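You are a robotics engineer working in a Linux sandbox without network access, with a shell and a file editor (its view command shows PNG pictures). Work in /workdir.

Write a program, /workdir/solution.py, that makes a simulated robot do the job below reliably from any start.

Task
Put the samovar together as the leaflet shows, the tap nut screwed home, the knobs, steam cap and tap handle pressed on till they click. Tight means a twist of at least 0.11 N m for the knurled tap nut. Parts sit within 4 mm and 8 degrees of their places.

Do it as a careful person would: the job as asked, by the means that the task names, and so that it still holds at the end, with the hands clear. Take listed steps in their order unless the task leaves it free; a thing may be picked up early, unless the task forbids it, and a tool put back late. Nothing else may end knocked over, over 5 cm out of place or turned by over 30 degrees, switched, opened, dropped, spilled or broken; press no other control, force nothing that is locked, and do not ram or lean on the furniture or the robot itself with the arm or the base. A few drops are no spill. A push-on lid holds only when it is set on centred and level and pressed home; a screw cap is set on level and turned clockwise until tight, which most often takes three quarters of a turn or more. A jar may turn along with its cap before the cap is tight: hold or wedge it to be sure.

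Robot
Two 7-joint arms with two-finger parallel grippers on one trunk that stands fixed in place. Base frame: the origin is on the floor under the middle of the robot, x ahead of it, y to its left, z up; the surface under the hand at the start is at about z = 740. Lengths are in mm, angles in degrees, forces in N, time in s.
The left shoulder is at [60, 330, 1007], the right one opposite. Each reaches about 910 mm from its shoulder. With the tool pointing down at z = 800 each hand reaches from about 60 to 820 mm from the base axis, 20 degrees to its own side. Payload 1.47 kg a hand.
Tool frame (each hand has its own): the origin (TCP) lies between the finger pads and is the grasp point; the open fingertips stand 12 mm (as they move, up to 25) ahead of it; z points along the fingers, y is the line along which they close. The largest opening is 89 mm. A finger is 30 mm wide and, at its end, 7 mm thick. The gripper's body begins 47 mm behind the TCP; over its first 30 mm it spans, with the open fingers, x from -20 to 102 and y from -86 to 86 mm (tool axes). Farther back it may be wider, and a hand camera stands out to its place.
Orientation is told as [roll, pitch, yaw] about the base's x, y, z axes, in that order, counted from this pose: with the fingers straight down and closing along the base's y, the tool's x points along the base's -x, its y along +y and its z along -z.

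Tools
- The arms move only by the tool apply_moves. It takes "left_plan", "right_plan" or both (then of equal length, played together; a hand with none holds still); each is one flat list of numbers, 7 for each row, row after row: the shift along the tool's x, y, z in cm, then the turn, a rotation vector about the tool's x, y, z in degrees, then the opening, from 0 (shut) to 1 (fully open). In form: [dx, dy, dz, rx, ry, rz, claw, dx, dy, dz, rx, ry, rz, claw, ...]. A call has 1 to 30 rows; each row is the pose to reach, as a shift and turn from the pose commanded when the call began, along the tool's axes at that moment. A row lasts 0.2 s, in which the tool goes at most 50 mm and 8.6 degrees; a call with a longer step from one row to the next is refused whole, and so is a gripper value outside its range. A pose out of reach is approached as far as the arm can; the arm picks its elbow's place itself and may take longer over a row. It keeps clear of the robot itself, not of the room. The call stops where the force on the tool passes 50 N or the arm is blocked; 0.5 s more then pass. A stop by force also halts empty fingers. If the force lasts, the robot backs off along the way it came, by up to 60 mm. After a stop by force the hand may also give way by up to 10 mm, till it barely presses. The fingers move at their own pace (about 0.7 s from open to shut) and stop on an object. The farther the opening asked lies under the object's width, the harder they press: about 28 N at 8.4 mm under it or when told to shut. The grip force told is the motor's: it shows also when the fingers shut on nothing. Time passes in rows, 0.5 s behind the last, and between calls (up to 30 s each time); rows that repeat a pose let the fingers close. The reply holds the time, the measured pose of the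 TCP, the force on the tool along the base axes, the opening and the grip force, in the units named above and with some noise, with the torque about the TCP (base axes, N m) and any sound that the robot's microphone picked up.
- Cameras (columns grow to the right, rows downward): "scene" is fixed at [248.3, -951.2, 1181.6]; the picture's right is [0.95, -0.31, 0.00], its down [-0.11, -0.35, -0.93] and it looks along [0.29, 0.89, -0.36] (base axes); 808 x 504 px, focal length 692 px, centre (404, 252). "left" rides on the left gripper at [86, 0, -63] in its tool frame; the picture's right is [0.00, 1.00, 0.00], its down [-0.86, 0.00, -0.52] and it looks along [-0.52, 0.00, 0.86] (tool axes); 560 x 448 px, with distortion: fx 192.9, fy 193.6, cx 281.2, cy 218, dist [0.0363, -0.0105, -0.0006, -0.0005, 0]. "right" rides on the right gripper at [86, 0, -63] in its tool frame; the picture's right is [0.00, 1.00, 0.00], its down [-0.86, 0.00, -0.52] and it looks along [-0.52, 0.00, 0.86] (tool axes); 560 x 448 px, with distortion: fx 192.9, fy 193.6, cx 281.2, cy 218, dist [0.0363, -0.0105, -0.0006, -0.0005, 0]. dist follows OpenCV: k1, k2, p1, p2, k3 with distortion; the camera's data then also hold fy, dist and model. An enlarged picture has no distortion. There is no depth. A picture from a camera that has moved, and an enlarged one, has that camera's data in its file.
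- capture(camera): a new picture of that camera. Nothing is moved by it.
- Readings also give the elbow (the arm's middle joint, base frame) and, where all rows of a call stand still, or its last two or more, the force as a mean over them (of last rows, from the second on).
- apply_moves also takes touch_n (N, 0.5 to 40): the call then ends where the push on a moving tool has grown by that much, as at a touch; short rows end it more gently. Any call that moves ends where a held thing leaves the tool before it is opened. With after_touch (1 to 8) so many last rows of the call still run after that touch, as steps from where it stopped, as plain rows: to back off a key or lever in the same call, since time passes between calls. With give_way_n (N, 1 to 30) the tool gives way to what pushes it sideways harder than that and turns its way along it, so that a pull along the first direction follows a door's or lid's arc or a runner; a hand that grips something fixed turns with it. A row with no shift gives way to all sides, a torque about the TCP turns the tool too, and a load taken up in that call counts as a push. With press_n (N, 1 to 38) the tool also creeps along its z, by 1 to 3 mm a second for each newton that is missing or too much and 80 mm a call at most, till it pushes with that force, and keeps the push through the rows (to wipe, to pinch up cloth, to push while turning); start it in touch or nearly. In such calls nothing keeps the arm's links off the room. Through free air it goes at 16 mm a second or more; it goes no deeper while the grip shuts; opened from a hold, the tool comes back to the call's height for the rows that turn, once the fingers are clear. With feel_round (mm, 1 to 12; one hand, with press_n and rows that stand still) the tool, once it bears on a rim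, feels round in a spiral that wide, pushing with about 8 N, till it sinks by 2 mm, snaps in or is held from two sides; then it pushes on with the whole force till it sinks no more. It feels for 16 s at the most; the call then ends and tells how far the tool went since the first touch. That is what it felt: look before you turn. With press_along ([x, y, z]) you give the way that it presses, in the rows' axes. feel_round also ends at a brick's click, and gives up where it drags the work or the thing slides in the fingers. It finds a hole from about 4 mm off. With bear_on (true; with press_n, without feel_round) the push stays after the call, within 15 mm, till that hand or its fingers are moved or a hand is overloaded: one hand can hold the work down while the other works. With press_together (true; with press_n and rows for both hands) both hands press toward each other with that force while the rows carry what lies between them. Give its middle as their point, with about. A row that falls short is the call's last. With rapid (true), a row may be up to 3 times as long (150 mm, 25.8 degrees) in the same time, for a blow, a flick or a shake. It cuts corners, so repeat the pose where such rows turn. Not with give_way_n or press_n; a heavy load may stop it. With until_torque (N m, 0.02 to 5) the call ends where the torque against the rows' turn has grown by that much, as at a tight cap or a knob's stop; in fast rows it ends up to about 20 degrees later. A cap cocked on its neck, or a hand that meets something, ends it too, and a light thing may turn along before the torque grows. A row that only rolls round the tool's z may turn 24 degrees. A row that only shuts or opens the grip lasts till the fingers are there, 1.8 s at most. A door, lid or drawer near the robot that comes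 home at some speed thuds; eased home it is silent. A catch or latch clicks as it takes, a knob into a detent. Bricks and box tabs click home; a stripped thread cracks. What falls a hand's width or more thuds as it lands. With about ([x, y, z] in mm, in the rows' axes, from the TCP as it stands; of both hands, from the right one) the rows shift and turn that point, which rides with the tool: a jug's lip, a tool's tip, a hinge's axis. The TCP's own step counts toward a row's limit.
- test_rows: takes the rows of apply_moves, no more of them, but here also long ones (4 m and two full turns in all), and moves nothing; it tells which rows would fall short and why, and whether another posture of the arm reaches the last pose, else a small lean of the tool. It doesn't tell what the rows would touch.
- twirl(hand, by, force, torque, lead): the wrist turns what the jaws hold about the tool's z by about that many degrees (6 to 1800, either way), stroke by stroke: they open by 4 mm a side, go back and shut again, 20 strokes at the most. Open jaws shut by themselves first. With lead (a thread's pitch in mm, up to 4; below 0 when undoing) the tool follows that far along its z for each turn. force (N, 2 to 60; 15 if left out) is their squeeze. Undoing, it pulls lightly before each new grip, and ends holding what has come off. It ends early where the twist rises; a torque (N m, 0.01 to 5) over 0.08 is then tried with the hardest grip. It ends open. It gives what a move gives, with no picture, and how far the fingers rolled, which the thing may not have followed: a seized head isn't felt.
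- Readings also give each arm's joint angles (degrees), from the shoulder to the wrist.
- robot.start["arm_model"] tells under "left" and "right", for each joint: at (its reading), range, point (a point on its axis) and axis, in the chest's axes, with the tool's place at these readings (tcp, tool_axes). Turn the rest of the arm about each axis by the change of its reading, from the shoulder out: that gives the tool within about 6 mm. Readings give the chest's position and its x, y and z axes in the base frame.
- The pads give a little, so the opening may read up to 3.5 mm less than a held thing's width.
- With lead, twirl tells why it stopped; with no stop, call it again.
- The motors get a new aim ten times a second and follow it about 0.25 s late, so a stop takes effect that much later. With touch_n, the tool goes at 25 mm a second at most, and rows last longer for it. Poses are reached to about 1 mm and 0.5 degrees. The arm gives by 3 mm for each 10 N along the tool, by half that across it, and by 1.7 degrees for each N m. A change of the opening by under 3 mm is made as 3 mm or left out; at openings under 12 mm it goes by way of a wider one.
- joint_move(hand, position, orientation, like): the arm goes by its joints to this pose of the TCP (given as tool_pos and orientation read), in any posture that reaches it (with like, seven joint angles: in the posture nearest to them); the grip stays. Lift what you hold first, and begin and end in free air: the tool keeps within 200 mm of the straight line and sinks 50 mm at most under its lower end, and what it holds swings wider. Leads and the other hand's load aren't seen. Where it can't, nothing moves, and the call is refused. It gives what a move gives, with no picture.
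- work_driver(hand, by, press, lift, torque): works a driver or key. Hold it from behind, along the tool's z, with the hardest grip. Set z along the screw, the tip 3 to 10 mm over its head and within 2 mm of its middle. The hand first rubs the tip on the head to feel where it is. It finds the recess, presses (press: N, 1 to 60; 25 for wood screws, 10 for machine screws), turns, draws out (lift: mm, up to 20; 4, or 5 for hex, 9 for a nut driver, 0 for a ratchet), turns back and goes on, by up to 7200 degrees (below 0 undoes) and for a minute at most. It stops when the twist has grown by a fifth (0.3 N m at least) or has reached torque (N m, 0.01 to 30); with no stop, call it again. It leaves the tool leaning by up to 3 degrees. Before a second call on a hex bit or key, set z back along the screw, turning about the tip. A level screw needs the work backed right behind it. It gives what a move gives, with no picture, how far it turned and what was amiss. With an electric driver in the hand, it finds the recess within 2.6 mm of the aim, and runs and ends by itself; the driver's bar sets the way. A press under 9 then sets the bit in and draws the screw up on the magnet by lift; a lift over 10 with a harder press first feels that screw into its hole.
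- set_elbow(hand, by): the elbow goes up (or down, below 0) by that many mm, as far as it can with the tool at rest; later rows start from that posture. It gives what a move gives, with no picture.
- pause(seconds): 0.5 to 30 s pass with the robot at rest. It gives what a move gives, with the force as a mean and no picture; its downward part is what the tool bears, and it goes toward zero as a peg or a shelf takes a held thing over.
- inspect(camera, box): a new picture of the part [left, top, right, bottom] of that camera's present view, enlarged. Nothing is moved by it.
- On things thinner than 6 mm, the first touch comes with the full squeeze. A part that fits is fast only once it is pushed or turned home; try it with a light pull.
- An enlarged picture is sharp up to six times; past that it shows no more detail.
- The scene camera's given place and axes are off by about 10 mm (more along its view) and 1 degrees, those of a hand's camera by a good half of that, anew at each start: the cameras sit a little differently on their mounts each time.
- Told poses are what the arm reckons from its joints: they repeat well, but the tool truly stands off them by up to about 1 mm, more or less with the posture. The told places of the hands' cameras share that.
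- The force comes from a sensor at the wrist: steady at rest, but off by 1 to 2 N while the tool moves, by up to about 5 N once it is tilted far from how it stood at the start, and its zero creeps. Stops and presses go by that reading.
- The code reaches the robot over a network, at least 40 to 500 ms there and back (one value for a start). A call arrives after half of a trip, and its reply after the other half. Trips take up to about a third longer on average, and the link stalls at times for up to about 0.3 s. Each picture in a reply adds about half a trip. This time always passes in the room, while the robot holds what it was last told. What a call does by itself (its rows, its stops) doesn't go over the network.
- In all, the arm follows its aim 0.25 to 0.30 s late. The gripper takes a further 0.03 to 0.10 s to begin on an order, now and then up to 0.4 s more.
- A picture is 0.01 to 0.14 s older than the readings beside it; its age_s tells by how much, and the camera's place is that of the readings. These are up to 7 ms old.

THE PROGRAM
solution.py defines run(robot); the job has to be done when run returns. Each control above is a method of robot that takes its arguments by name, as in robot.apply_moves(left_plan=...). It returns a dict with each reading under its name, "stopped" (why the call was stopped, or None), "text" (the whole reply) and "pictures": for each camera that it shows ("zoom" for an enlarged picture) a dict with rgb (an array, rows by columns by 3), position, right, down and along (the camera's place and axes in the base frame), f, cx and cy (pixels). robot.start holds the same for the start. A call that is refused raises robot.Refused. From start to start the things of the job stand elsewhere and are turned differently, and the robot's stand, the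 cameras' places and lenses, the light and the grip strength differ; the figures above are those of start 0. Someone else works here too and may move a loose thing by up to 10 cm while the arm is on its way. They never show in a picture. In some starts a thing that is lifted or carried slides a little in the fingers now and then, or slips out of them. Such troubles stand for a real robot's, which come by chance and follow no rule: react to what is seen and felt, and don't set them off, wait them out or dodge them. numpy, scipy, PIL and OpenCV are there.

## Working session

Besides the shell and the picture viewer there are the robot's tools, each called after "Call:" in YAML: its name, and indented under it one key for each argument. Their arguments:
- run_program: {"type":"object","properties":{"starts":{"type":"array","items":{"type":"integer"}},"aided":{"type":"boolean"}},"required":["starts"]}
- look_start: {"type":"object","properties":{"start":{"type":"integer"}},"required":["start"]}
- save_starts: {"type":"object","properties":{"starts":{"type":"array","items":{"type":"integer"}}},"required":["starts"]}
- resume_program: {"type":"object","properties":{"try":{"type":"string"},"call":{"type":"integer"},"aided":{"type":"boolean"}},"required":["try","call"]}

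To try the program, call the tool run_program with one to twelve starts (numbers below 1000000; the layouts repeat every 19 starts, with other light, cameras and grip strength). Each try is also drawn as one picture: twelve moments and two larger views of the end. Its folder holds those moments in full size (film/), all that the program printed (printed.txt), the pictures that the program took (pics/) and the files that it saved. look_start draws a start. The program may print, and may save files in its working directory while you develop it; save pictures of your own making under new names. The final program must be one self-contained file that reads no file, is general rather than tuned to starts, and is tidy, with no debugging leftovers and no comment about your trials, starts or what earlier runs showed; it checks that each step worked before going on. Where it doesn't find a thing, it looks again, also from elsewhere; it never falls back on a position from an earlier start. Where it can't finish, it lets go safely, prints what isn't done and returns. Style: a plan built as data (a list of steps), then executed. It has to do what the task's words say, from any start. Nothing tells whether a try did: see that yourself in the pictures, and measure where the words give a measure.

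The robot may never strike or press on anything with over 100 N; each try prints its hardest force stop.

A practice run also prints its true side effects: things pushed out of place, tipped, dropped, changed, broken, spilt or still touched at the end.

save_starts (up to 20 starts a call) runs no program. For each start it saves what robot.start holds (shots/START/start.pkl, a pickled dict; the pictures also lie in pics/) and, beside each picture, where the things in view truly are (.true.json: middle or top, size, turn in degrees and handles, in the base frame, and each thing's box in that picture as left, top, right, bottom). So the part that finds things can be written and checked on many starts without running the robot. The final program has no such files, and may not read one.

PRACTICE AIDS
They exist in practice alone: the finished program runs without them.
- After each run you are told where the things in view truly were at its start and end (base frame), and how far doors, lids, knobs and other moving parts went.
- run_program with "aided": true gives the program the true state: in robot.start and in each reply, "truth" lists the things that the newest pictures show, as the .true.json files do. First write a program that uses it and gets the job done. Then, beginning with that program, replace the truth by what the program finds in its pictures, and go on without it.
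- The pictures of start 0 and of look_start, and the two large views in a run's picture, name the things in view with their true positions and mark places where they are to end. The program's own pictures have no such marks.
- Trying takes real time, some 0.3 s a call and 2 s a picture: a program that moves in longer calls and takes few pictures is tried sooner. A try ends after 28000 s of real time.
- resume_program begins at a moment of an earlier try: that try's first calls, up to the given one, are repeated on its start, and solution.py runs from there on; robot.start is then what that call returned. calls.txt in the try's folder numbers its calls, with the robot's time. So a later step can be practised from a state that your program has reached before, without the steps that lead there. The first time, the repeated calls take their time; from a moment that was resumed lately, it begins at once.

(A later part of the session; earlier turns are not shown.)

```bash
cd /workdir && cat src/i_job.py
```

```text
# ---------------------------------------------------------------- doing the steps

ATTEMPTS = 12
PLACED_MM, PLACED_DEGREES, STRAIGHT_DEGREES = 3.4, 6.5, 2.8
CENTRED_MM = (2.5, 2.9, PLACED_MM, PLACED_MM)
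PECKS = (0.7, 1.6, 2.8)
THREAD_PITCH, STROKE, MOST_STROKES, TIGHT = 2.0, 100, 22, 0.16
CLICK_FORCE, SMALL_PART_N, LARGE_PART_N = 42.0, 2.0, 4.0


class Assembly:
    def __init__(self, robot):
        self.bench = Bench(robot)
        self.troubles = (Trouble, robot.Refused)

    def persist(self, action, *arguments):
        """Do the action; after a trouble, get clear and begin it anew."""
        for attempt in range(ATTEMPTS):
            try:
                if attempt:
                    self.get_clear()
                return action(*arguments)
            except self.troubles as trouble:
                reason = str(trouble)
                print(f"Trouble: {reason}")
        raise Trouble(reason)

    def get_clear(self):
        """Lift the working hand, put by what it holds, and see whether the samovar has moved."""
        bench = self.bench
        for hand in bench.hands:
            start = hand.tool
            if hand not in bench.parked and (hand.creep(20.0, 6.0) or hand.caught):
                hand.move(start, touch_n=8.0, pace=0.1, rest=0)
                if hand.held:
                    hand.held.astray, hand.held = True, None
                hand.open_to(hand.width + 15)
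                hand.play([hand.tool] * 6, give_way_n=3.0)
                hand.creep(60.0, 6.0)
            if hand.cramped:
                bench.unwind(hand)
            if hand.held:
                self.put_by(hand)
        if bench.body in bench.known():
            bench.find_body()

    def prepare(self):
        bench = self.bench
        for hand in bench.hands:
            self.persist(bench.survey, hand)
        self.persist(bench.find_body)
        for thing in bench.things:
            if thing.frame is None:
                with suppress(Trouble):
                    bench.look_for(thing)

    def do(self, step):
        thing = self.persist(self.place, step)
        self.bench.forget_mishaps()
        for work in step.then:
            self.persist(getattr(self, work), step, thing)

    def withdraw(self):
        for hand in self.bench.hands:
            with suppress(Trouble):
                if hand.held:
                    self.persist(self.put_by, hand)
                self.persist(self.bench.park, hand)

    # -------- where a part belongs

    def seat_of(self, step):
        return self.bench.seated(step.on).frame @ step.seat

    def aim(self, step, thing, height):
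        """The pose at that height over the seat that is nearest to how the part is turned now."""
        goal = max(seatings(thing, self.seat_of(step)), key=lambda frame: (frame * thing.frame)[:3, :3].sum())
        return shifted(like(thing, goal), height * EZ)

    def headroom(self, step, thing):
        """How high over its seat the part has to come in, to be clear of the body's rim as well."""
        bottom = thing.at(self.seat_of(step)).cloud[:, 2].min()
        return max(step.hover, self.bench.body.cloud[:, 2].max() + 10 - bottom)

    def proud(self, step, thing):
        """How far the part stands above where it should come to rest."""
        return (thing.centre - thing.at(self.aim(step, thing, step.loose)).centre)[2]

    def sits(self, step, thing):
        goal = thing.at(self.aim(step, thing, step.loose))
        return (np.linalg.norm(thing.centre - goal.centre) < PLACED_MM
                and np.linalg.norm(difference(thing.frame, goal.frame)[3:]) < PLACED_DEGREES)

    # -------- from the tray to the seat

    def place(self, step):
        thing = self.part_for(step)
        if not self.sits(step, thing):
            transfer = self.way_for(step, thing)
            hand = transfer.hand
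            self.pick(transfer)
            self.bring(step, hand, transfer.goal)
            self.set_in(step, hand)
            if not hand.clicks and self.proud(step, thing) < -1.5 and not hand.creep(-7.0, 2.0):
                raise Trouble(f"no seat is felt under the {thing.name}")
            self.let_go(hand)
            if not hand.clicks:
                self.check(step, thing, hand)
        thing.frame, thing.seated, thing.astray = self.seat_of(step), True, False
        return thing

    def part_for(self, step):
        """A loose part of the step's kind; one that was lost over its seat may have dropped into it."""
        bench, seat = self.bench, self.seat_of(step)
        loose = [thing for thing in bench.things if thing.name == step.part and not thing.seated]
        for thing in loose:
            if thing.astray and np.linalg.norm((thing.frame - seat)[:2, 3]) < 40:
                self.study_seat(step, thing, bench.nearest_hand(thing.centre))
            if thing not in bench.known():
                bench.look_for(thing)
        return min(loose, key=lambda thing: np.linalg.norm(thing.centre - seat[:3, 3]))

    def study_seat(self, step, thing, hand):
        """Whether the part is seen in or by its seat; what seems to be sunk into the seat is the bare seat."""
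        thing.frame = seat = self.aim(step, thing, step.loose)
        seen = self.bench.study(thing, hand)
        sunk = self.proud(step, thing) < -3 and np.linalg.norm((thing.frame - seat)[:2, 3]) < PLACED_MM
        thing.astray = sunk or not seen
        self.bench.doubtful = [thing.at(seat).cloud] if thing.astray else []
        return not thing.astray

    def way_for(self, step, thing):
        """A way to take the part to its seat; first it is stood up, or things are rearranged, if need be."""
        bench, seat, headroom = self.bench, self.seat_of(step), self.headroom(step, thing)
        if lies_wrong(thing, seat) and not bench.confirm(thing, thing.frame):
            bench.look_for(thing)
        transfer = bench.perched(thing) and plan_aside(bench, thing, bench.free_spots(thing, thing.centre)[:4])
        if transfer:
            self.pick(transfer)
            self.put_down(transfer.hand, transfer.goal)
        for _ in range(6):
            transfer = plan_advance(bench, thing, seat, headroom)
            if transfer is None or transfer.cost > AWKWARD:
                transfer = plan_detour(bench, thing, seat, headroom, transfer) or plan_clearing(bench, thing)
            if transfer is None:
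                push = plan_push(bench, thing)
                if push is None:
                    break
                self.push(thing, *push)
            elif transfer.thing is thing and self.sits(step, thing.at(shifted(transfer.goal, step.loose * EZ))):
                return transfer
            else:
                self.pick(transfer)
                self.put_down(transfer.hand, transfer.goal)
        bench.forget_mishaps()
        thing.astray = True
        raise Trouble(f"no hand can take the {thing.name} to its place")

    def push(self, thing, hand, tool, shift):
        """Push the thing gently along with the shut fingertips, and see where that has left it."""
        bench = self.bench
        bench.travel(hand, tool @ BACKED_OUT, opening=0.0)
        if hand.move(tool, touch_n=5.0, pace=0.2) or hand.move(shifted(tool, shift), touch_n=4.0, pace=0.1):
            hand.shunned.append(tool)
        pushed = shifted(thing.frame, np.clip((hand.tool - tool)[:3, 3] @ shift / (shift @ shift), 0, 1) * shift)
        back = shifted(hand.tool, -2 * unit(shift))
        hand.move(back, back @ BACKED_OUT, pace=0.2)
        if not bench.confirm(thing, pushed):
            bench.look_for(thing)

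    def pick(self, transfer):
        """Look at the thing once more from just over it, take it, and feel that it alone comes up."""
        bench, hand, thing = self.bench, transfer.hand, transfer.thing
        thing.frame, tool = like(thing.at(transfer.source), thing.frame), transfer.source @ transfer.grasp
        clear = thing.cloud[:, 2].max() + 14 - lowest(tool, hand_boxes(transfer.opening))
        bench.travel(hand, shifted(tool, clear * EZ), 15.0, transfer.opening)
        seen, doubt = thing.at(thing.frame), 3.0 if tool[2, 2] < -0.9 else 0.7
        spread = [doubt, doubt, 0.05, 0.1, 0.1, 3.0] if thing.lean < 2.5 else [doubt, doubt, 0.3, 1.0, 1.0, 3.0]
        if settle(seen, [hand.look_at(thing.cloud, 14.0)], spread, bench.known(thing), half=2 * doubt) < FOUND:
            thing.astray = True
            raise Trouble(f"the {thing.name} is no longer where it was")
        tool = like(thing, seen.frame) @ inverse(thing.frame) @ tool
        thing.frame = like(thing, seen.frame)
        hand.move(shifted(tool, (clear - 8) * EZ), tool, touch_n=8.0, rest=1)
        if hand.tool[2, 3] > tool[2, 3] + 3:
            bench.bumps.append(carry(hand.tool, [(0, side * (hand.width / 2 + 5), tip_ahead(hand.width))
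                                                 for side in (-1, 1)]))
            thing.astray = True
            raise Trouble(f"something is in the fingers' way at the {thing.name}")
        empty = hand.force[2]
        hand.open_to(0)
        hold = inverse(hand.tool) @ thing.frame
        seen = thing.at(hand.tool @ shifted(hold, -carry(hold, thing.shape.centre)[1] * EY))
        view = hand.look_at(seen.cloud)
        least = FAINT if abs(hand.width - transfer.width + 0.5) < 1.5 else GLIMPSED
        taken = (max(0.6 * transfer.width, transfer.width - 4.5) < hand.width < transfer.width + 2.5
                 and settle(seen, [view], spread, bench.known(thing), half=doubt) > least)
        if taken:
            hand.rise(15)
        if not taken or empty - hand.force[2] > (LARGE_PART_N if thing.name in LARGE_PARTS else SMALL_PART_N):
            hand.move(view.tool, pace=0.1)
            hand.open_to(transfer.opening)
            hand.shunned.append(tool)
            thing.astray = True
            raise Trouble(f"the fingers missed the {thing.name}, or took more than that")
        hand.held, hand.source, hand.gap = thing, thing.at(thing.frame), view.opening
        hand.hold = inverse(view.tool) @ like(thing, seen.frame)
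        hand.follow_load()
        if hand.width < transfer.width - 3.5:
            raise Trouble(f"the fingers have a poor hold on the {thing.name}")

    def follow_slide(self, hand, view):
        """Take note if the view shows that the held part has slid between the pads or, failing that, swung as well."""
        thing, others, across = hand.held, self.bench.known(hand.held), view.tool[:3, 1]
        down = unit(across * across[2] - EZ)
        pads = pose(carry(view.tool, (tip_ahead(hand.width) - 8) * EZ), np.c_[np.cross(across, down), across, down])
        still = thing.at(view.tool @ hand.hold)
        lowered = shifted(still.frame, 6 * down)
        fit([still], [view], [0.2] * 6, others, reaches=(0.7, 0.4))
        best = likeness(still, [view], others) or 1.0
        for angle, looked_for_below in ((0, 1.0), (12, CERTAIN), (32, GLIMPSED)):
            if best < looked_for_below:
                slid, spread = thing.at(lowered), [0.3, 0.1, 4.0, 0.2, 4.0 if angle else 0.5, 0.5]
                score = settle(slid, [view], spread, others, 14.0, (down,), yaws(angle, 4, across), pads)
                if score > max(GLIMPSED, best + 0.09) and np.linalg.norm(slid.cloud - still.cloud, axis=1).mean() > 1:
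                    best, hand.hold = score, inverse(view.tool) @ like(still, slid.frame)
        thing.frame = hand.tool @ hand.hold

    def see_base(self, step, view):
        """Bring the samovar's place up to date by the thing that the part goes on; tells whether it is seen."""
        return self.bench.see_seated(self.bench.seated(step.on), [view], {"body": 4, "lid": 10}.get(step.on, 0))

    def bring(self, step, hand, goal):
        """Carry the held part over the samovar, and once that is seen, down to where the camera sees the seat."""
        bench, thing, base = self.bench, hand.held, self.bench.seated(step.on)
        over = self.aim(step, thing.at(goal), step.hover) @ inverse(hand.hold)
        side = min((-1, 1), key=lambda side: np.linalg.norm(over[:3, 3] + side * over[:3, 1] - hand.shoulder))
        over = shifted(inverse(base.frame) @ over @ pose(side * step.aside * EY), step.slide)
        depth = self.headroom(step, thing) - step.hover
        bench.travel(hand, shifted(base.frame @ over, depth * EZ))
        seen = depth > 0 and bench.see_samovar([hand.look_at(bench.body.cloud)])
        if seen:
            hand.go(base.frame @ over, touch_n=8.0)
        if seen or depth == 0:
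            rim = carry(base.frame, base.shape.lathes[0].corners(20.0))
            seen |= self.see_base(step, hand.look_at(rim) if step.aside else self.look_ahead(step, hand))
        if not seen:
            raise Trouble(f"the place of the {thing.name} is not to be seen")

    def look_ahead(self, step, hand):
        """A view of the held part and of its seat."""
        thing = hand.held
        view = hand.look_at(np.vstack([thing.cloud, thing.at(self.aim(step, thing, 0)).cloud]),
                            40.0 if thing.name == "fire tube" else 8.0)
        self.follow_slide(hand, view)
        return view

    def line_up(self, step, hand):
        """Bring the held part over its seat, looking again after each move."""
        thing = hand.held
        for _ in range(3):
            if np.abs(difference(self.aim(step, thing, step.hover), thing.frame)).max() < 3.0:
                return
            hand.go(self.aim(step, thing, step.hover) @ inverse(hand.hold), pace=0.4)
            view = self.look_ahead(step, hand)
            if not step.aside:
                self.see_base(step, view)

    def lower(self, step, hand, force, aside, hop=0.0):
        """Lower the held part gently, a little aside and after a hop; tells whether it got down to its seat."""
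        thing = hand.held
        tools = [shifted(self.aim(step, thing, step.loose + height), aside) @ inverse(hand.hold)
                 for height in (self.proud(step, thing) + hop, -3.0)]
        force = force if self.proud(step, thing) < step.guides else 2.5
        hand.move(*[shifted(hand.tool, hop * EZ)] * (hop > 0), *tools, touch_n=force, pace=0.06, rest=0)
        return hand.clicks or self.proud(step, thing) < step.slack

    def set_in(self, step, hand):
        """Lower the held part into its seat; where it catches, try in wider and wider rings round it."""
        thing = hand.held
        for radius in PECKS:
            self.line_up(step, hand)
            if self.lower(step, hand, 3.0, 0.0) or self.lower(step, hand, 8.0, 0.0):
                return
            self.look_ahead(step, hand)
            for angle in (0, 180, 60, 240, 120, 300):
                if self.lower(step, hand, 5.0, radius * turn(EZ, angle)[:, 0], hop=2.5):
                    return
        slide = self.bench.seated(step.on).frame[:3, :3] @ step.slide
        over = self.aim(step, thing, step.hover) @ inverse(hand.hold)
        hand.go(over, shifted(over, slide), pace=0.3)
        raise Trouble(f"the {thing.name} does not go into its place")

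    def let_go(self, hand):
        hand.held = None
        hand.open_to(hand.width + 11)
        hand.rise(30)

    def check(self, step, thing, hand):
        """Look whether the part that was felt to rest in its seat is there; in doubt, from all sides."""
        bench, seat = self.bench, self.aim(step, thing, step.loose)
        thing.frame = seat
        view = hand.look_at(thing.cloud, 12.0)
        score = settle(thing, [view], [2, 2, 0.3, 1, 1, 3], bench.known(thing), half=3.0,
                       turns=yaws(10 * (HOLDS[thing.name].symmetry == 360), 1))
        if score > FOUND and self.sits(step, thing):
            return
        thing.frame = seat
        bench.find_body()
        seat = self.aim(step, thing, step.loose)
        if not self.study_seat(step, thing, hand) and not bench.search_round(thing, (thing.centre, 200)):
            thing.frame = seat
            if score < GLIMPSED:
                raise Trouble(f"the {thing.name} is not seen in its place")
        if not self.sits(step, thing):
            raise Trouble(f"the {thing.name} does not sit in its place")

    # -------- onto the tray

    def put_down(self, hand, goal):
        bench, thing = self.bench, hand.held
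        try:
            bench.travel(hand, shifted(goal, 15 * EZ) @ inverse(hand.hold))
        except Trouble:
            bench.bumps.append(thing.at(goal).centre + grid(40, 10))
            raise
        self.follow_slide(hand, hand.look_at(thing.cloud))
        hand.creep(bench.floor(thing.centre) - thing.cloud[:, 2].min() - 4.0, 2.5)
        self.let_go(hand)
        if thing.lean < 15:
            thing.frame = restings(thing, np.r_[thing.frame[:2, 3], bench.floor(thing.centre)], 15)[0]
        if not bench.study(thing, hand):
            bench.look_for(thing)

    def put_by(self, hand):
        """Put what the hand holds down where and how it was found, or else near there."""
        bench, thing, source = self.bench, hand.held, hand.source
        spots = [bench.under(source)] * int(source.cloud[:, 2].min() < TABLE_Z + 10)
        for spot in spots + bench.free_spots(thing, source.centre):
            goals = restings(source, spot, 45 * (source.lean < 45))
            goals = bench.with_room(thing, goals) or goals[:1]
            cost, goal = best_put(round_goal(bench, thing, goals[0]), hand, inverse(hand.hold), hand.width, goals,
                                  hand.wrist_angle(source.frame @ inverse(hand.hold)), 20.0)
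            if cost < np.inf:
                self.put_down(hand, goal)
                return
        bench.forget_mishaps()
        raise Trouble(f"there is no room to put the {thing.name} down")

    # -------- fastening

    def click(self, _, thing):
        """Press on the part with the shut fingertips, harder and harder, till it is heard to click."""
        bench = self.bench
        if not any(hand.clicks for hand in bench.hands):
            hand, tool = plan_work(bench, thing, thing.shape.height, 0.0)
            bench.travel(hand, shifted(tool, 12 * EZ), opening=0.0)
            rest = hand.force
            if not hand.creep(-22.0, 3.0):
                raise Trouble(f"the {thing.name} is not under the fingertips")
            for _ in range(14):
                push = hand.force - rest
                if hand.clicks or np.linalg.norm(push) > CLICK_FORCE:
                    break
                sink = np.clip((CLICK_FORCE + 2 - np.linalg.norm(push)) * 0.3, 1.0, 5.0)
                if hand.move(shifted(hand.tool, [*(0.15 * push[:2]), -sink]), pace=0.06):
                    break
            hand.rise(50)
        if not any(hand.clicks for hand in bench.hands):
            raise Trouble(f"the {thing.name} has not clicked")
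        for hand in bench.hands:
            hand.clicks = 0

    def screw(self, step, thing):
        """Turn the nut clockwise, stroke by stroke, till the wrist feels that it is tight."""
        bench, width = self.bench, HOLDS[thing.name].width
        hand, tool = plan_work(bench, thing, HOLDS[thing.name].low, width + 10, STROKE)
        grasp = inverse(thing.frame) @ tool

        def at(angle, ahead=0.0):
            return thing.frame @ pose(max(step.loose - thing.sunk - ahead, 0.0) * EZ, turn(EZ, -angle)) @ grasp

        bench.travel(hand, at(0), opening=width + 10)
        for _ in range(MOST_STROKES):
            rest = hand.twist(thing.centre)
            hand.open_to(0)
            if abs(hand.width - width) > 3.0:
                hand.open_to(width + 10)
                raise Trouble(f"the fingers missed the {thing.name}")
            hand.move(*[at(angle, 1.5) for angle in range(5, STROKE + 1, 5)], until_torque=0.09)
            angle = -difference(hand.tool, tool)[5]
            thing.sunk += THREAD_PITCH * angle / 360
            bench.move_stack(bench.body, pose((hand.tool - at(angle))[:3, 3] * [1, 1, 0]))
            tight = angle < STROKE - 4 or hand.twist(thing.centre) - rest > 0.06
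            hand.open_to(width + 10)
            hand.go(*map(at, np.linspace(angle, 0, int(angle / 7.5) + 2)[1:]))
            if np.linalg.norm((hand.tool - at(0))[:2, 3]) > 1.2:
                hand.go(at(0))
            if tight and self.tighten(hand, [at(angle) for angle in range(4, 64, 4)], thing.centre):
                hand.rise(45)
                return
        raise Trouble(f"the {thing.name} does not get tight")

    def tighten(self, hand, tools, axis):
        """Turn on in small steps; tells whether the twist held at more than is asked for."""
        start, opening, rest, twists = hand.tool, hand.opening, hand.twist(axis), [0.0]
        hand.open_to(0)
        for tool in tools:
            hand.move(tool)
            twists.append(hand.twist(axis) - rest)
            if min(twists[-2:]) > TIGHT or len(twists) > 3 and max(twists[-3:]) < 0.06:
                break
        hand.open_to(opening)
        if np.mean(twists[-2:]) > TIGHT or len(twists) > len(tools) and np.mean(twists[-8:]) > 0.12:
            return True
        hand.go(start)
        return False

    # -------- within the play of the seats

    def adjust(self, thing, motion):
        """Take hold of a seated thing, and move it a little with all that sits on it."""
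        bench, hold = self.bench, HOLDS[thing.name]
        hand, tool = plan_work(bench, thing, hold.low + 2, hold.width + 10)
        bench.travel(hand, tool, opening=hold.width + 10)
        hand.open_to(0)
        hand.move(motion @ hand.tool, pace=0.3)
        bench.move_stack(thing, motion)
        hand.open_to(hold.width + 10)
        hand.rise(55)

    def straighten(self, step, _):
        """Turn the thing that the part went on back, if the work on it has turned it in its seat."""
        bench, base = self.bench, self.bench.seated(step.on)
        its_step = next(earlier for earlier in PLAN if earlier.part == step.on)
        for _ in range(3):
            hand = bench.working_hand()
            bench.visit(hand, base.centre, 230, np.clip(hand.wrist_angle(hand.tool), -110, 110))
            if not self.see_base(step, hand.look_at(base.cloud)):
                break
            angle = difference(self.seat_of(its_step), base.frame)[5]
            if abs(angle) < STRAIGHT_DEGREES:
                return
            self.adjust(base, turned(pose(), base.centre, turn(EZ, angle)))
        raise Trouble(f"the {base.name} is not seen to sit straight")

    def centre(self, _, top):
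        """Shift the teapot, if the play of all the seats adds up to put it or the top off the body's axis."""
        bench, pot = self.bench, self.bench.seated("teapot")
        for allowed in CENTRED_MM:
            hand = bench.nearest_hand(pot.centre)
            views = [hand.look_at(np.vstack([bench.body.cloud, top.cloud]))
                     for _ in bench.round_trip(hand, pot.centre, 220)]
            seen = [thing.at(thing.frame) for thing in (bench.body, pot, top)]
            others = seen + [bench.seated("lid")]
            if np.mean([settle(thing, views, [2, 2, 0.3, 0.01, 0.01, 1], others) for thing in seen]) < FOUND:
                break
            offsets = np.array([(thing.frame - seen[0].frame)[:3, 3] for thing in seen[1:]]) * [1, 1, 0]
            if np.linalg.norm(offsets, axis=1).max() < allowed:
                return
            bench.move_stack(pot, seen[1].frame @ inverse(pot.frame))
            self.adjust(pot, pose(-offsets.mean(0)))
        raise Trouble(f"the {pot.name} is not seen to sit in the middle")


def run(robot):
    assembly, remaining = Assembly(robot), list(PLAN)
    try:
        assembly.prepare()
        while remaining:
            assembly.do(remaining[0])
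            remaining.pop(0)
        print("The samovar is put together.")
    except Exception as trouble:
        print(f"Given up: {trouble}.  Not done: {', '.join(step.part for step in remaining)}.")
    assembly.withdraw()
```

```bash
cd /workdir && cat src/g_bench.py
```

```text
# ---------------------------------------------------------------- the bench: what is where

FAINT, GLIMPSED, FOUND, CONFIRMED, PLAIN, CERTAIN = 0.18, 0.33, 0.42, 0.5, 0.7, 0.8
LARGE_PARTS = ("lid", "teapot", "fire tube", "crown")
SURVEY = ((130, 0, 340, 90), (50, 25, 320, -110), (-40, 20, 320, 110), (-125, 12, 320, -110))
LEAFLET_SLOPE, LEAFLET_DEPTH = 1.9, 140.0


class Bench:
    """What the robot knows of the table, and how its hands get about over it."""

    def __init__(self, robot):
        self.hands = [Hand(robot, "left"), Hand(robot, "right")]
        names = sorted(["body"] + [step.part for step in PLAN], key=lambda name: -SHAPES[name].radius)
        self.things = [Thing(name, SHAPES[name], seated=name == "body") for name in names]
        self.body = self.things[0]
        self.fittings = Thing("fittings", FITTINGS)
        self.trays = []
        self.fixtures = [rod(hand.shoulder - 280 * EZ, hand.shoulder + 60 * EZ, 75, PALE).skin(15.0)[0]
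                         for hand in self.hands]
        self.bumps, self.doubtful = [], []
        self.parked = set()

    def known(self, *but):
        return [thing for thing in (*self.things, self.fittings)
                if thing.frame is not None and not thing.astray and thing not in but]

    def seated(self, name):
        return next(thing for thing in self.things if thing.seated and thing.name == name)

    def forget_mishaps(self):
        self.bumps, self.doubtful = [], []
        for hand in self.hands:
            hand.shunned.clear()

    def stack(self, base):
        """A seated thing, and all that sits on it."""
        names = {step.part for step in PLAN if step.on == base.name}
        return [base] + [above for thing in self.things if thing.seated and thing.name in names
                         for above in self.stack(thing)]

    def move_stack(self, base, motion):
        for thing in self.stack(base):
            thing.frame = motion @ thing.frame

    def floor(self, points):
        return TABLE_Z + TRAY_FLOOR * np.any([beyond_tray(tray, points) < 0 for tray in self.trays], axis=0)

    def under(self, thing):
        return np.r_[thing.centre[:2], self.floor(thing.centre)]

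    def ground(self, thing):
        """Put a loose thing that was seen about at the height of the tray or table right on it."""
        lies, axis = HOLDS[thing.name].lies if thing.name in HOLDS else 0.0, thing.frame[:3, 2]
        if thing.lean < 2.5:
            thing.frame = turned(thing.frame, thing.centre, swing(axis, EZ))
        elif abs(thing.lean - lies) < 2.5:
            thing.frame = pose(thing.centre, turn(EZ, heading(axis) + 90) @ turn(EX, lies)) @ pose(-thing.shape.centre)
        height = (thing.cloud[:, 2] - self.floor(thing.centre)).min()
        if -3.5 < height < (5.0 if self.with_room(thing, [thing.frame]) else 2.0 * (round(thing.lean) in (0, lies))):
            thing.frame = shifted(thing.frame, -height * EZ)

    def perched(self, thing):
        """Whether an upright thing stands on another one, or leans on it."""
        return thing.lean < 45 and (thing.lean > 6 or thing.cloud[:, 2].min() > self.floor(thing.centre) + 1)

    def cloud(self, *but):
        return np.vstack(self.fixtures + self.bumps + self.doubtful + [thing.cloud for thing in self.known(*but)])

    def free_spots(self, thing, near):
        """Places with room for the thing to stand, on the trays or on the table between them; best first."""
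        spots = np.vstack([carry(tray, grid(110, 22)) for tray in (*self.trays, np.mean(self.trays, axis=0))])
        spots[:, 2] = self.floor(spots)
        room = KDTree(self.cloud(thing)[:, :2]).query(spots[:, :2])[0]
        need, wish = (max(38.0, np.linalg.norm(outline[:, :2], axis=1).max() + 10)
                      for outline in (thing.shape.cloud, thing.cloud - thing.centre))
        chosen = []
        for k in np.argsort(np.linalg.norm((spots - near)[:, :2], axis=1) / 8 - np.minimum(room, wish + 15)):
            if room[k] > need and all(np.linalg.norm(spots[k] - spot) > 60 for spot in chosen):
                chosen.append(spots[k])
        return chosen

    def with_room(self, thing, frames):
        """Those of the poses in which the thing, seen from above, is clear of all else."""
        cloud, middle = self.cloud(thing)[:, :2], thing.at(frames[0]).centre[:2]
        around = KDTree(cloud[np.linalg.norm(cloud - middle, axis=1) < thing.shape.radius + 10])
        return [frame for frame in frames if around.query(thing.at(frame).cloud[:, :2])[0].min() > 6]

    def nearest_hand(self, point):
        return min(self.hands, key=lambda hand: np.linalg.norm(hand.shoulder - point) + 60 * (hand in self.parked))

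    def working_hand(self):
        return min(self.hands, key=lambda hand: hand in self.parked)

    def travel(self, hand, goal, margin=10.0, opening=FULL_OPENING):
        """Take the hand to the goal, once the other hand is out of the way."""
        for other in self.hands:
            if other is not hand:
                self.park(other)
        if hand.wound_up and not hand.held:
            self.unwind(hand)
        self.parked.discard(hand)
        self.cross(hand, goal, margin, opening)

    def cross(self, hand, goal, margin, opening=FULL_OPENING):
        """Go up, over all that stands or may have been put near the way, and feel the way down.

        Empty fingers go to the opening on the way.
        """
        if hand.caught:
            raise Trouble(f"the {hand.side} hand is caught")
        widths = [hand.width] if hand.held else np.linspace(hand.width, opening, 3)
        boxes, cloud = np.vstack([hand_boxes(width) for width in widths]), self.cloud(hand.held)
        load = (carry(hand.hold, hand.held.shape.cloud) if hand.held
                else np.vstack([corners for width in widths for corners in hand_boxes(width)[:2]]))
        boxes = np.vstack([boxes, [[load.min(0), load.max(0)]]])
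        tops = [(thing.centre, 170, thing.cloud[:, 2].max()) for thing in self.known(hand.held) if not thing.seated]
        if self.body in self.known() and np.linalg.norm((goal - hand.tool)[:2, 3]) > 130:
            tops.append((self.body.centre, 250, self.body.cloud[:, 2].max()))
        way, heights = hand.way_to(goal), []
        for tool in way:
            top = max([TABLE_Z + TRAY_RIM_Z]
                      + [z for at, near, z in tops if np.linalg.norm((at - tool[:3, 3])[:2]) < near])
            lift = needed_lift(tool, boxes, cloud, margin, top + margin - lowest(tool, boxes))
            heights.append(max(tool[2, 3] + lift, hand.least_height(tool)))
        heights = np.max([heights, [*heights[1:], goal[2, 3]], [way[0][2, 3], *heights[:-1]]], axis=0)
        if not hand.held:
            heights = np.maximum(heights, [tool[2, 3] for tool in way])
        heights = np.minimum(np.maximum.accumulate(heights), np.maximum.accumulate(heights[::-1])[::-1])
        raised = [shifted(tool, (height - tool[2, 3]) * EZ) for tool, height in zip(way, heights)]
        if heights[0] > way[0][2, 3] + 1:
            hand.go(raised[0], near=40.0, rest=0)
        if not hand.held:
            hand.opening = opening
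        hand.go(*raised[1:], near=40.0 if heights[-1] > goal[2, 3] + 1 else margin - 7)
        if heights[-1] > goal[2, 3] + 1:
            hand.go(goal, near=margin - 7, touch_n=8.0)

    def park(self, hand):
        if hand not in self.parked:
            wrist = np.clip(hand.wrist_angle(hand.tool), -120, 120)
            rotation = turn(EZ, hand.sign * 30 + 180 - wrist) @ FINGERS_DOWN
            self.cross(hand, pose(hand.shoulder + [270, hand.sign * 155, 70], rotation), 25.0)
            self.parked.add(hand)

    def unwind(self, hand):
        with suppress(Trouble):
            self.park(hand)
        with suppress(hand.robot.Refused):
            hand.unwind()

    def visit(self, hand, point, *how):
        """Take the camera to a viewpoint of that point, or as near over it as there is room."""
        tool = hand.viewpoint(point, *how)
        lift = needed_lift(tool, hand_boxes(FULL_OPENING), self.cloud(hand.held), 24.0, 0.0)
        self.travel(hand, shifted(tool, lift * EZ), 24.0)

    def round_trip(self, hand, point, distance):
        """Visit three viewpoints round the point, yielding at each."""
        for wrist in np.array([110, 0, -110]) * (1 if hand.wrist_angle(hand.tool) > 0 else -1):
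            self.visit(hand, point, distance, wrist)
            yield

    def find_tray(self, hand):
        for ahead, aside in ((390, -30), (500, -30), (300, 60)):
            near = np.r_[hand.shoulder[:2] + [ahead, hand.sign * aside], TABLE_Z]
            self.visit(hand, near, 420, hand.sign * 135)
            view = View(hand.picture((0, 0, 560, 448)), hand.mount, hand.width)
            table = view.colours(near + grid(280, 10) + [90, -50 * hand.sign, 0])
            wood = table[np.argsort(table[:, 2] / table[:, 0])][len(table) // 8:len(table) // 2]
            hand.mount.balance_by(wood)
            middle, _ = tray_region(view, near)
            if middle is not None:
                return np.r_[middle, TABLE_Z]
        raise Trouble(f"no tray is to be seen on the {hand.side}")

    def survey(self, hand):
        """Look at this hand's tray from all round; find its camera's true place, and the things."""
        middle, views = self.find_tray(hand), []
        for wrist, pitch, distance, aside in SURVEY:
            self.visit(hand, middle, distance, hand.sign * wrist, pitch, hand.sign * aside)
            views.append(hand.look_round())
        tray = fit_tray(views, middle[:2])
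        if tray is None:
            raise Trouble(f"the tray on the {hand.side} could not be measured")
        self.trays.append(tray)
        ground = carry(tray, grid(200, 4))
        beyond = beyond_tray(tray, ground)
        self.fixtures.append(ground[np.abs(beyond + 3) < 3] + TRAY_RIM_Z * EZ)
        hand.mount.balance_by(np.vstack([view.colours(ground[beyond > 10]) for view in views]))
        if hand.sign < 0:
            self.fittings.frame = tray @ pose(FITTINGS_AT)
            self.find_leaflet(tray, views)
        parts = [thing for thing in self.things[1:] if (thing.name in LARGE_PARTS) == (hand.sign > 0)]
        standing = [thing for thing in parts
                    if not HOLDS[thing.name].lies and self.locate(thing, views, tray[:3, 3], 240)]
        for thing in standing:
            thing.frame[2, 3] = self.floor(thing.centre)
        fit(standing, views, [3, 3, 0.1, 0.1, 0.1, 3], self.known(), reaches=(2.5, 1.5, 1, 1), mount=hand.mount)
        for thing in parts:
            if thing in standing or self.locate(thing, views, tray[:3, 3], 240):
                self.ground(thing)

    def find_leaflet(self, tray, views):
        """Keep clear of the leaflet, which leans away from the pale edge beyond the tray."""
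        ground = carry(tray, grid(360, 6) + [525, 0, 0])
        seen = np.array([view.sees(ground, ()) for view in views])
        pale = np.array([view.colour_distance(ground, PALE) == 0 for view in views])
        paper = ((pale | ~seen).all(0) & seen.any(0)).reshape(121, 121).astype(np.uint8)
        count, patches, sizes, _ = cv2.connectedComponentsWithStats(paper)
        for k in range(1, count):
            rows, columns = np.nonzero(patches == k)
            if sizes[k, cv2.CC_STAT_AREA] > 60 and np.abs(columns[rows < 50] - 60).min(initial=60) < 25:
                depth = 6.0 * np.maximum.accumulate(patches == k).cumsum(0).ravel()
                sheet = ground + np.outer(depth, LEAFLET_SLOPE * EZ)
                self.fixtures.append(sheet[(depth > 0) & (depth < LEAFLET_DEPTH)])

    def locate(self, thing, views, middle, half, least=FOUND):
        """Search the views for the thing, resting its usual way; tells whether it is found."""
        tilts = [turn(EX, HOLDS[thing.name].lies if thing.name in HOLDS else 0)]
        others = [other for other in self.known(thing) if not (thing.seated and other.seated)]
        found = search(thing, views, tilts, middle, half, self.floor, others)
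        if found and found[0][0] > least:
            thing.frame, thing.astray = found[0][1], False
            return True
        return False

    def samovar(self):
        return as_one(*self.stack(self.body))

    def see_seated(self, base, views, play):
        """Bring the samovar's place up to date by a thing of it, and that thing's turn; tells whether it is seen."""
        group = self.stack(base) if base.name == "lid" else [base]
        seen, spread = as_one(*group), [2.0, 2.0, 0.01, 0.01, 0.01, 0.01 + play / 4]
        if settle(seen, views, spread, self.known(*group), half=4.0, turns=yaws(play, 1)) < GLIMPSED:
            return False
        self.move_stack(self.body, pose((seen.frame - base.frame)[:3, 3]))
        self.move_stack(base, seen.frame @ inverse(base.frame))
        return True

    def see_samovar(self, views, least=GLIMPSED):
        """Bring the samovar's place up to date; tells whether the views show it about where it was."""
        samovar, spread = self.samovar(), [2, 2, 0.01, 0.01, 0.01, 1]
        loose = [thing for thing in self.known() if not thing.seated]
        if samovar.frame is None or settle(samovar, views, spread, loose, half=6.0, turns=yaws(4, 1)) < least:
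            return False
        self.move_stack(self.body, samovar.frame @ inverse(self.body.frame))
        return True

    def locate_samovar(self, views, middle):
        """Search the views for the samovar round a point; tells whether it is found, and which side its tap is on."""
        samovar = self.samovar()
        if not self.locate(samovar, views, middle, 160):
            return False
        tap = Shape(*[lathe for lathe in samovar.shape.lathes if lathe.drawn and lathe.frame[1, 3] < -60])
        sides = [(likeness(Thing("tap", tap, frame), views, [samovar.at(frame)]) or 0.0, frame)
                 for frame in (samovar.frame, samovar.frame @ pose(rotation=turn(EZ, 180)))]
        score, samovar.frame = max(sides, key=lambda side: side[0])
        if score < GLIMPSED:
            return False
        self.ground(samovar)
        self.body.frame = samovar.frame if self.body.frame is None else self.body.frame
        self.move_stack(self.body, samovar.frame @ inverse(self.body.frame))
        return True

    def find_body(self):
        """Find the samovar between the trays, and measure it and its lid's turn in views that hold all of it."""
        between = np.mean([tray[:3, 3] for tray in self.trays], axis=0) + 60 * EX
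        middle = between if self.body.frame is None else self.body.frame[:3, 3]
        hand, views = self.nearest_hand(middle), []
        for _ in self.round_trip(hand, middle + self.samovar().shape.centre, 330):
            views.append(hand.look_round())
            if len(views) > 1 and (self.see_samovar(views, CONFIRMED) or self.locate_samovar(views, middle)):
                for lid in (thing for thing in self.stack(self.body) if thing.name == "lid"):
                    self.see_seated(lid, views, 40)
                return
        raise Trouble("the samovar's body is not to be seen")

    def readings(self, thing, views):
        """Likenesses and poses of the thing in close views: as it is thought to be, propped up, or toppled."""
        others = self.known(thing)
        turns = [np.eye(3)] + [turn(axis, angle) for axis in (EX, EY, EZ) for angle in (-14, -7, 7, 14)]
        for lift in (0, 4, 8, 13):
            seen = thing.at(shifted(thing.frame, lift * EZ))
            for _ in range(2):
                score = settle(seen, views, ANY_WAY, others, half=5.0, turns=turns)
                if seen.cloud[:, 2].min() > TABLE_Z + 40 or exposed(seen, views, others):
                    yield score, seen.frame
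        for tilt in resting_ways(thing.shape):
            yield from search(thing, views, [tilt], thing.centre, 20, self.floor, others)

    def study(self, thing, hand):
        """Look at the thing closely from three sides; tells whether it is there."""
        views = [hand.look_at(thing.cloud, 14.0)
                 for _ in self.round_trip(hand, thing.centre, 140 + thing.shape.radius)]
        score, frame = 0.0, None
        for rival in self.readings(thing, views):
            score, frame = max((score, frame), rival, key=lambda reading: reading[0])
            if score > CERTAIN:
                break
        others = self.known(thing)
        if score < CONFIRMED or score < CERTAIN and shows_through(thing.at(frame), views, others) > FOUND:
            return False
        flipped = thing.at(frame @ thing.shape.end_for_end)
        thing.frame = flipped.frame if (likeness(flipped, views, others) or 0) > score + 0.03 else frame
        if HOLDS[thing.name].symmetry == 360:
            settle(thing, views, ANY_WAY, others, half=0.7, turns=yaws(180, 1.5, thing.frame[:3, 2]))
        thing.astray, self.doubtful = False, []
        self.ground(thing)
        return True

    def review(self, views, lost):
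        """Note where a lost thing has pushed others to; gives all things that the views don't speak against."""
        missing = [lost]
        for thing in self.known(lost, self.fittings):
            if not thing.seated and (likeness(thing, views, self.known(lost)) or 1.0) < GLIMPSED:
                if self.locate(thing, views, thing.centre, 80, PLAIN):
                    self.ground(thing)
                else:
                    missing.append(thing)
        return self.known(*missing)

    def on_table(self, point):
        """Whether the point lies between the table's edge and the leaflet."""
        fixtures = np.vstack(self.fixtures)
        leaflet = KDTree(fixtures[fixtures[:, 2] > TABLE_Z + TRAY_RIM_Z + 1, :2])
        return point[0] > self.trays[0][0, 3] - 250 and leaflet.query(point[:2])[0] > 5

    def sightings(self, thing, middle, half):
        """Look round a place from three sides: the likenesses and poses of what may be the thing."""
        middle = np.r_[middle[:2], TABLE_Z]
        hand = self.nearest_hand(middle)
        views = [hand.look_round() for _ in self.round_trip(hand, middle, half + 120)]
        others = self.review(views, thing)
        usual, *rare = sorted(resting_ways(thing.shape),
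                              key=lambda tilt: abs(angle_between(tilt[2], EZ) - HOLDS[thing.name].lies))
        for tilts in ([usual], rare):
            for score, frame in search(thing, views, tilts, middle, half, self.floor, others)[:3]:
                if score > GLIMPSED and self.on_table(thing.at(frame).centre):
                    yield score, frame

    def confirm(self, thing, frame):
        """Whether a close look shows the thing about at that pose."""
        thing.frame, thing.astray = frame, False
        thing.astray = not self.study(thing, self.nearest_hand(thing.centre))
        return not thing.astray

    def search_round(self, thing, *places):
        """Search the places in turn, leaving doubtful sightings till last; tells whether the thing is found."""
        doubtful = []
        for middle, half in places:
            for score, frame in self.sightings(thing, middle, half):
                if score < PLAIN:
                    doubtful.append((score, frame))
                elif self.confirm(thing, frame):
                    return True
        return any(self.confirm(thing, frame) for _, frame in sorted(doubtful, key=lambda seen: -seen[0])[:4])

    def look_for(self, thing):
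        """Search for a thing that is not where it was: near there first, then over the trays and between."""
        places = [(tray[:3, 3], 240) for tray in self.trays[::1 if thing.name in LARGE_PARTS else -1]]
        places.insert(1, ((places[0][0] + places[1][0]) / 2, 240))
        if thing.frame is not None:
            places.insert(0, (thing.centre, 160))
        if not self.search_round(thing, *places):
            thing.frame, thing.astray = None, False
            raise Trouble(f"the {thing.name} is not to be seen")
```

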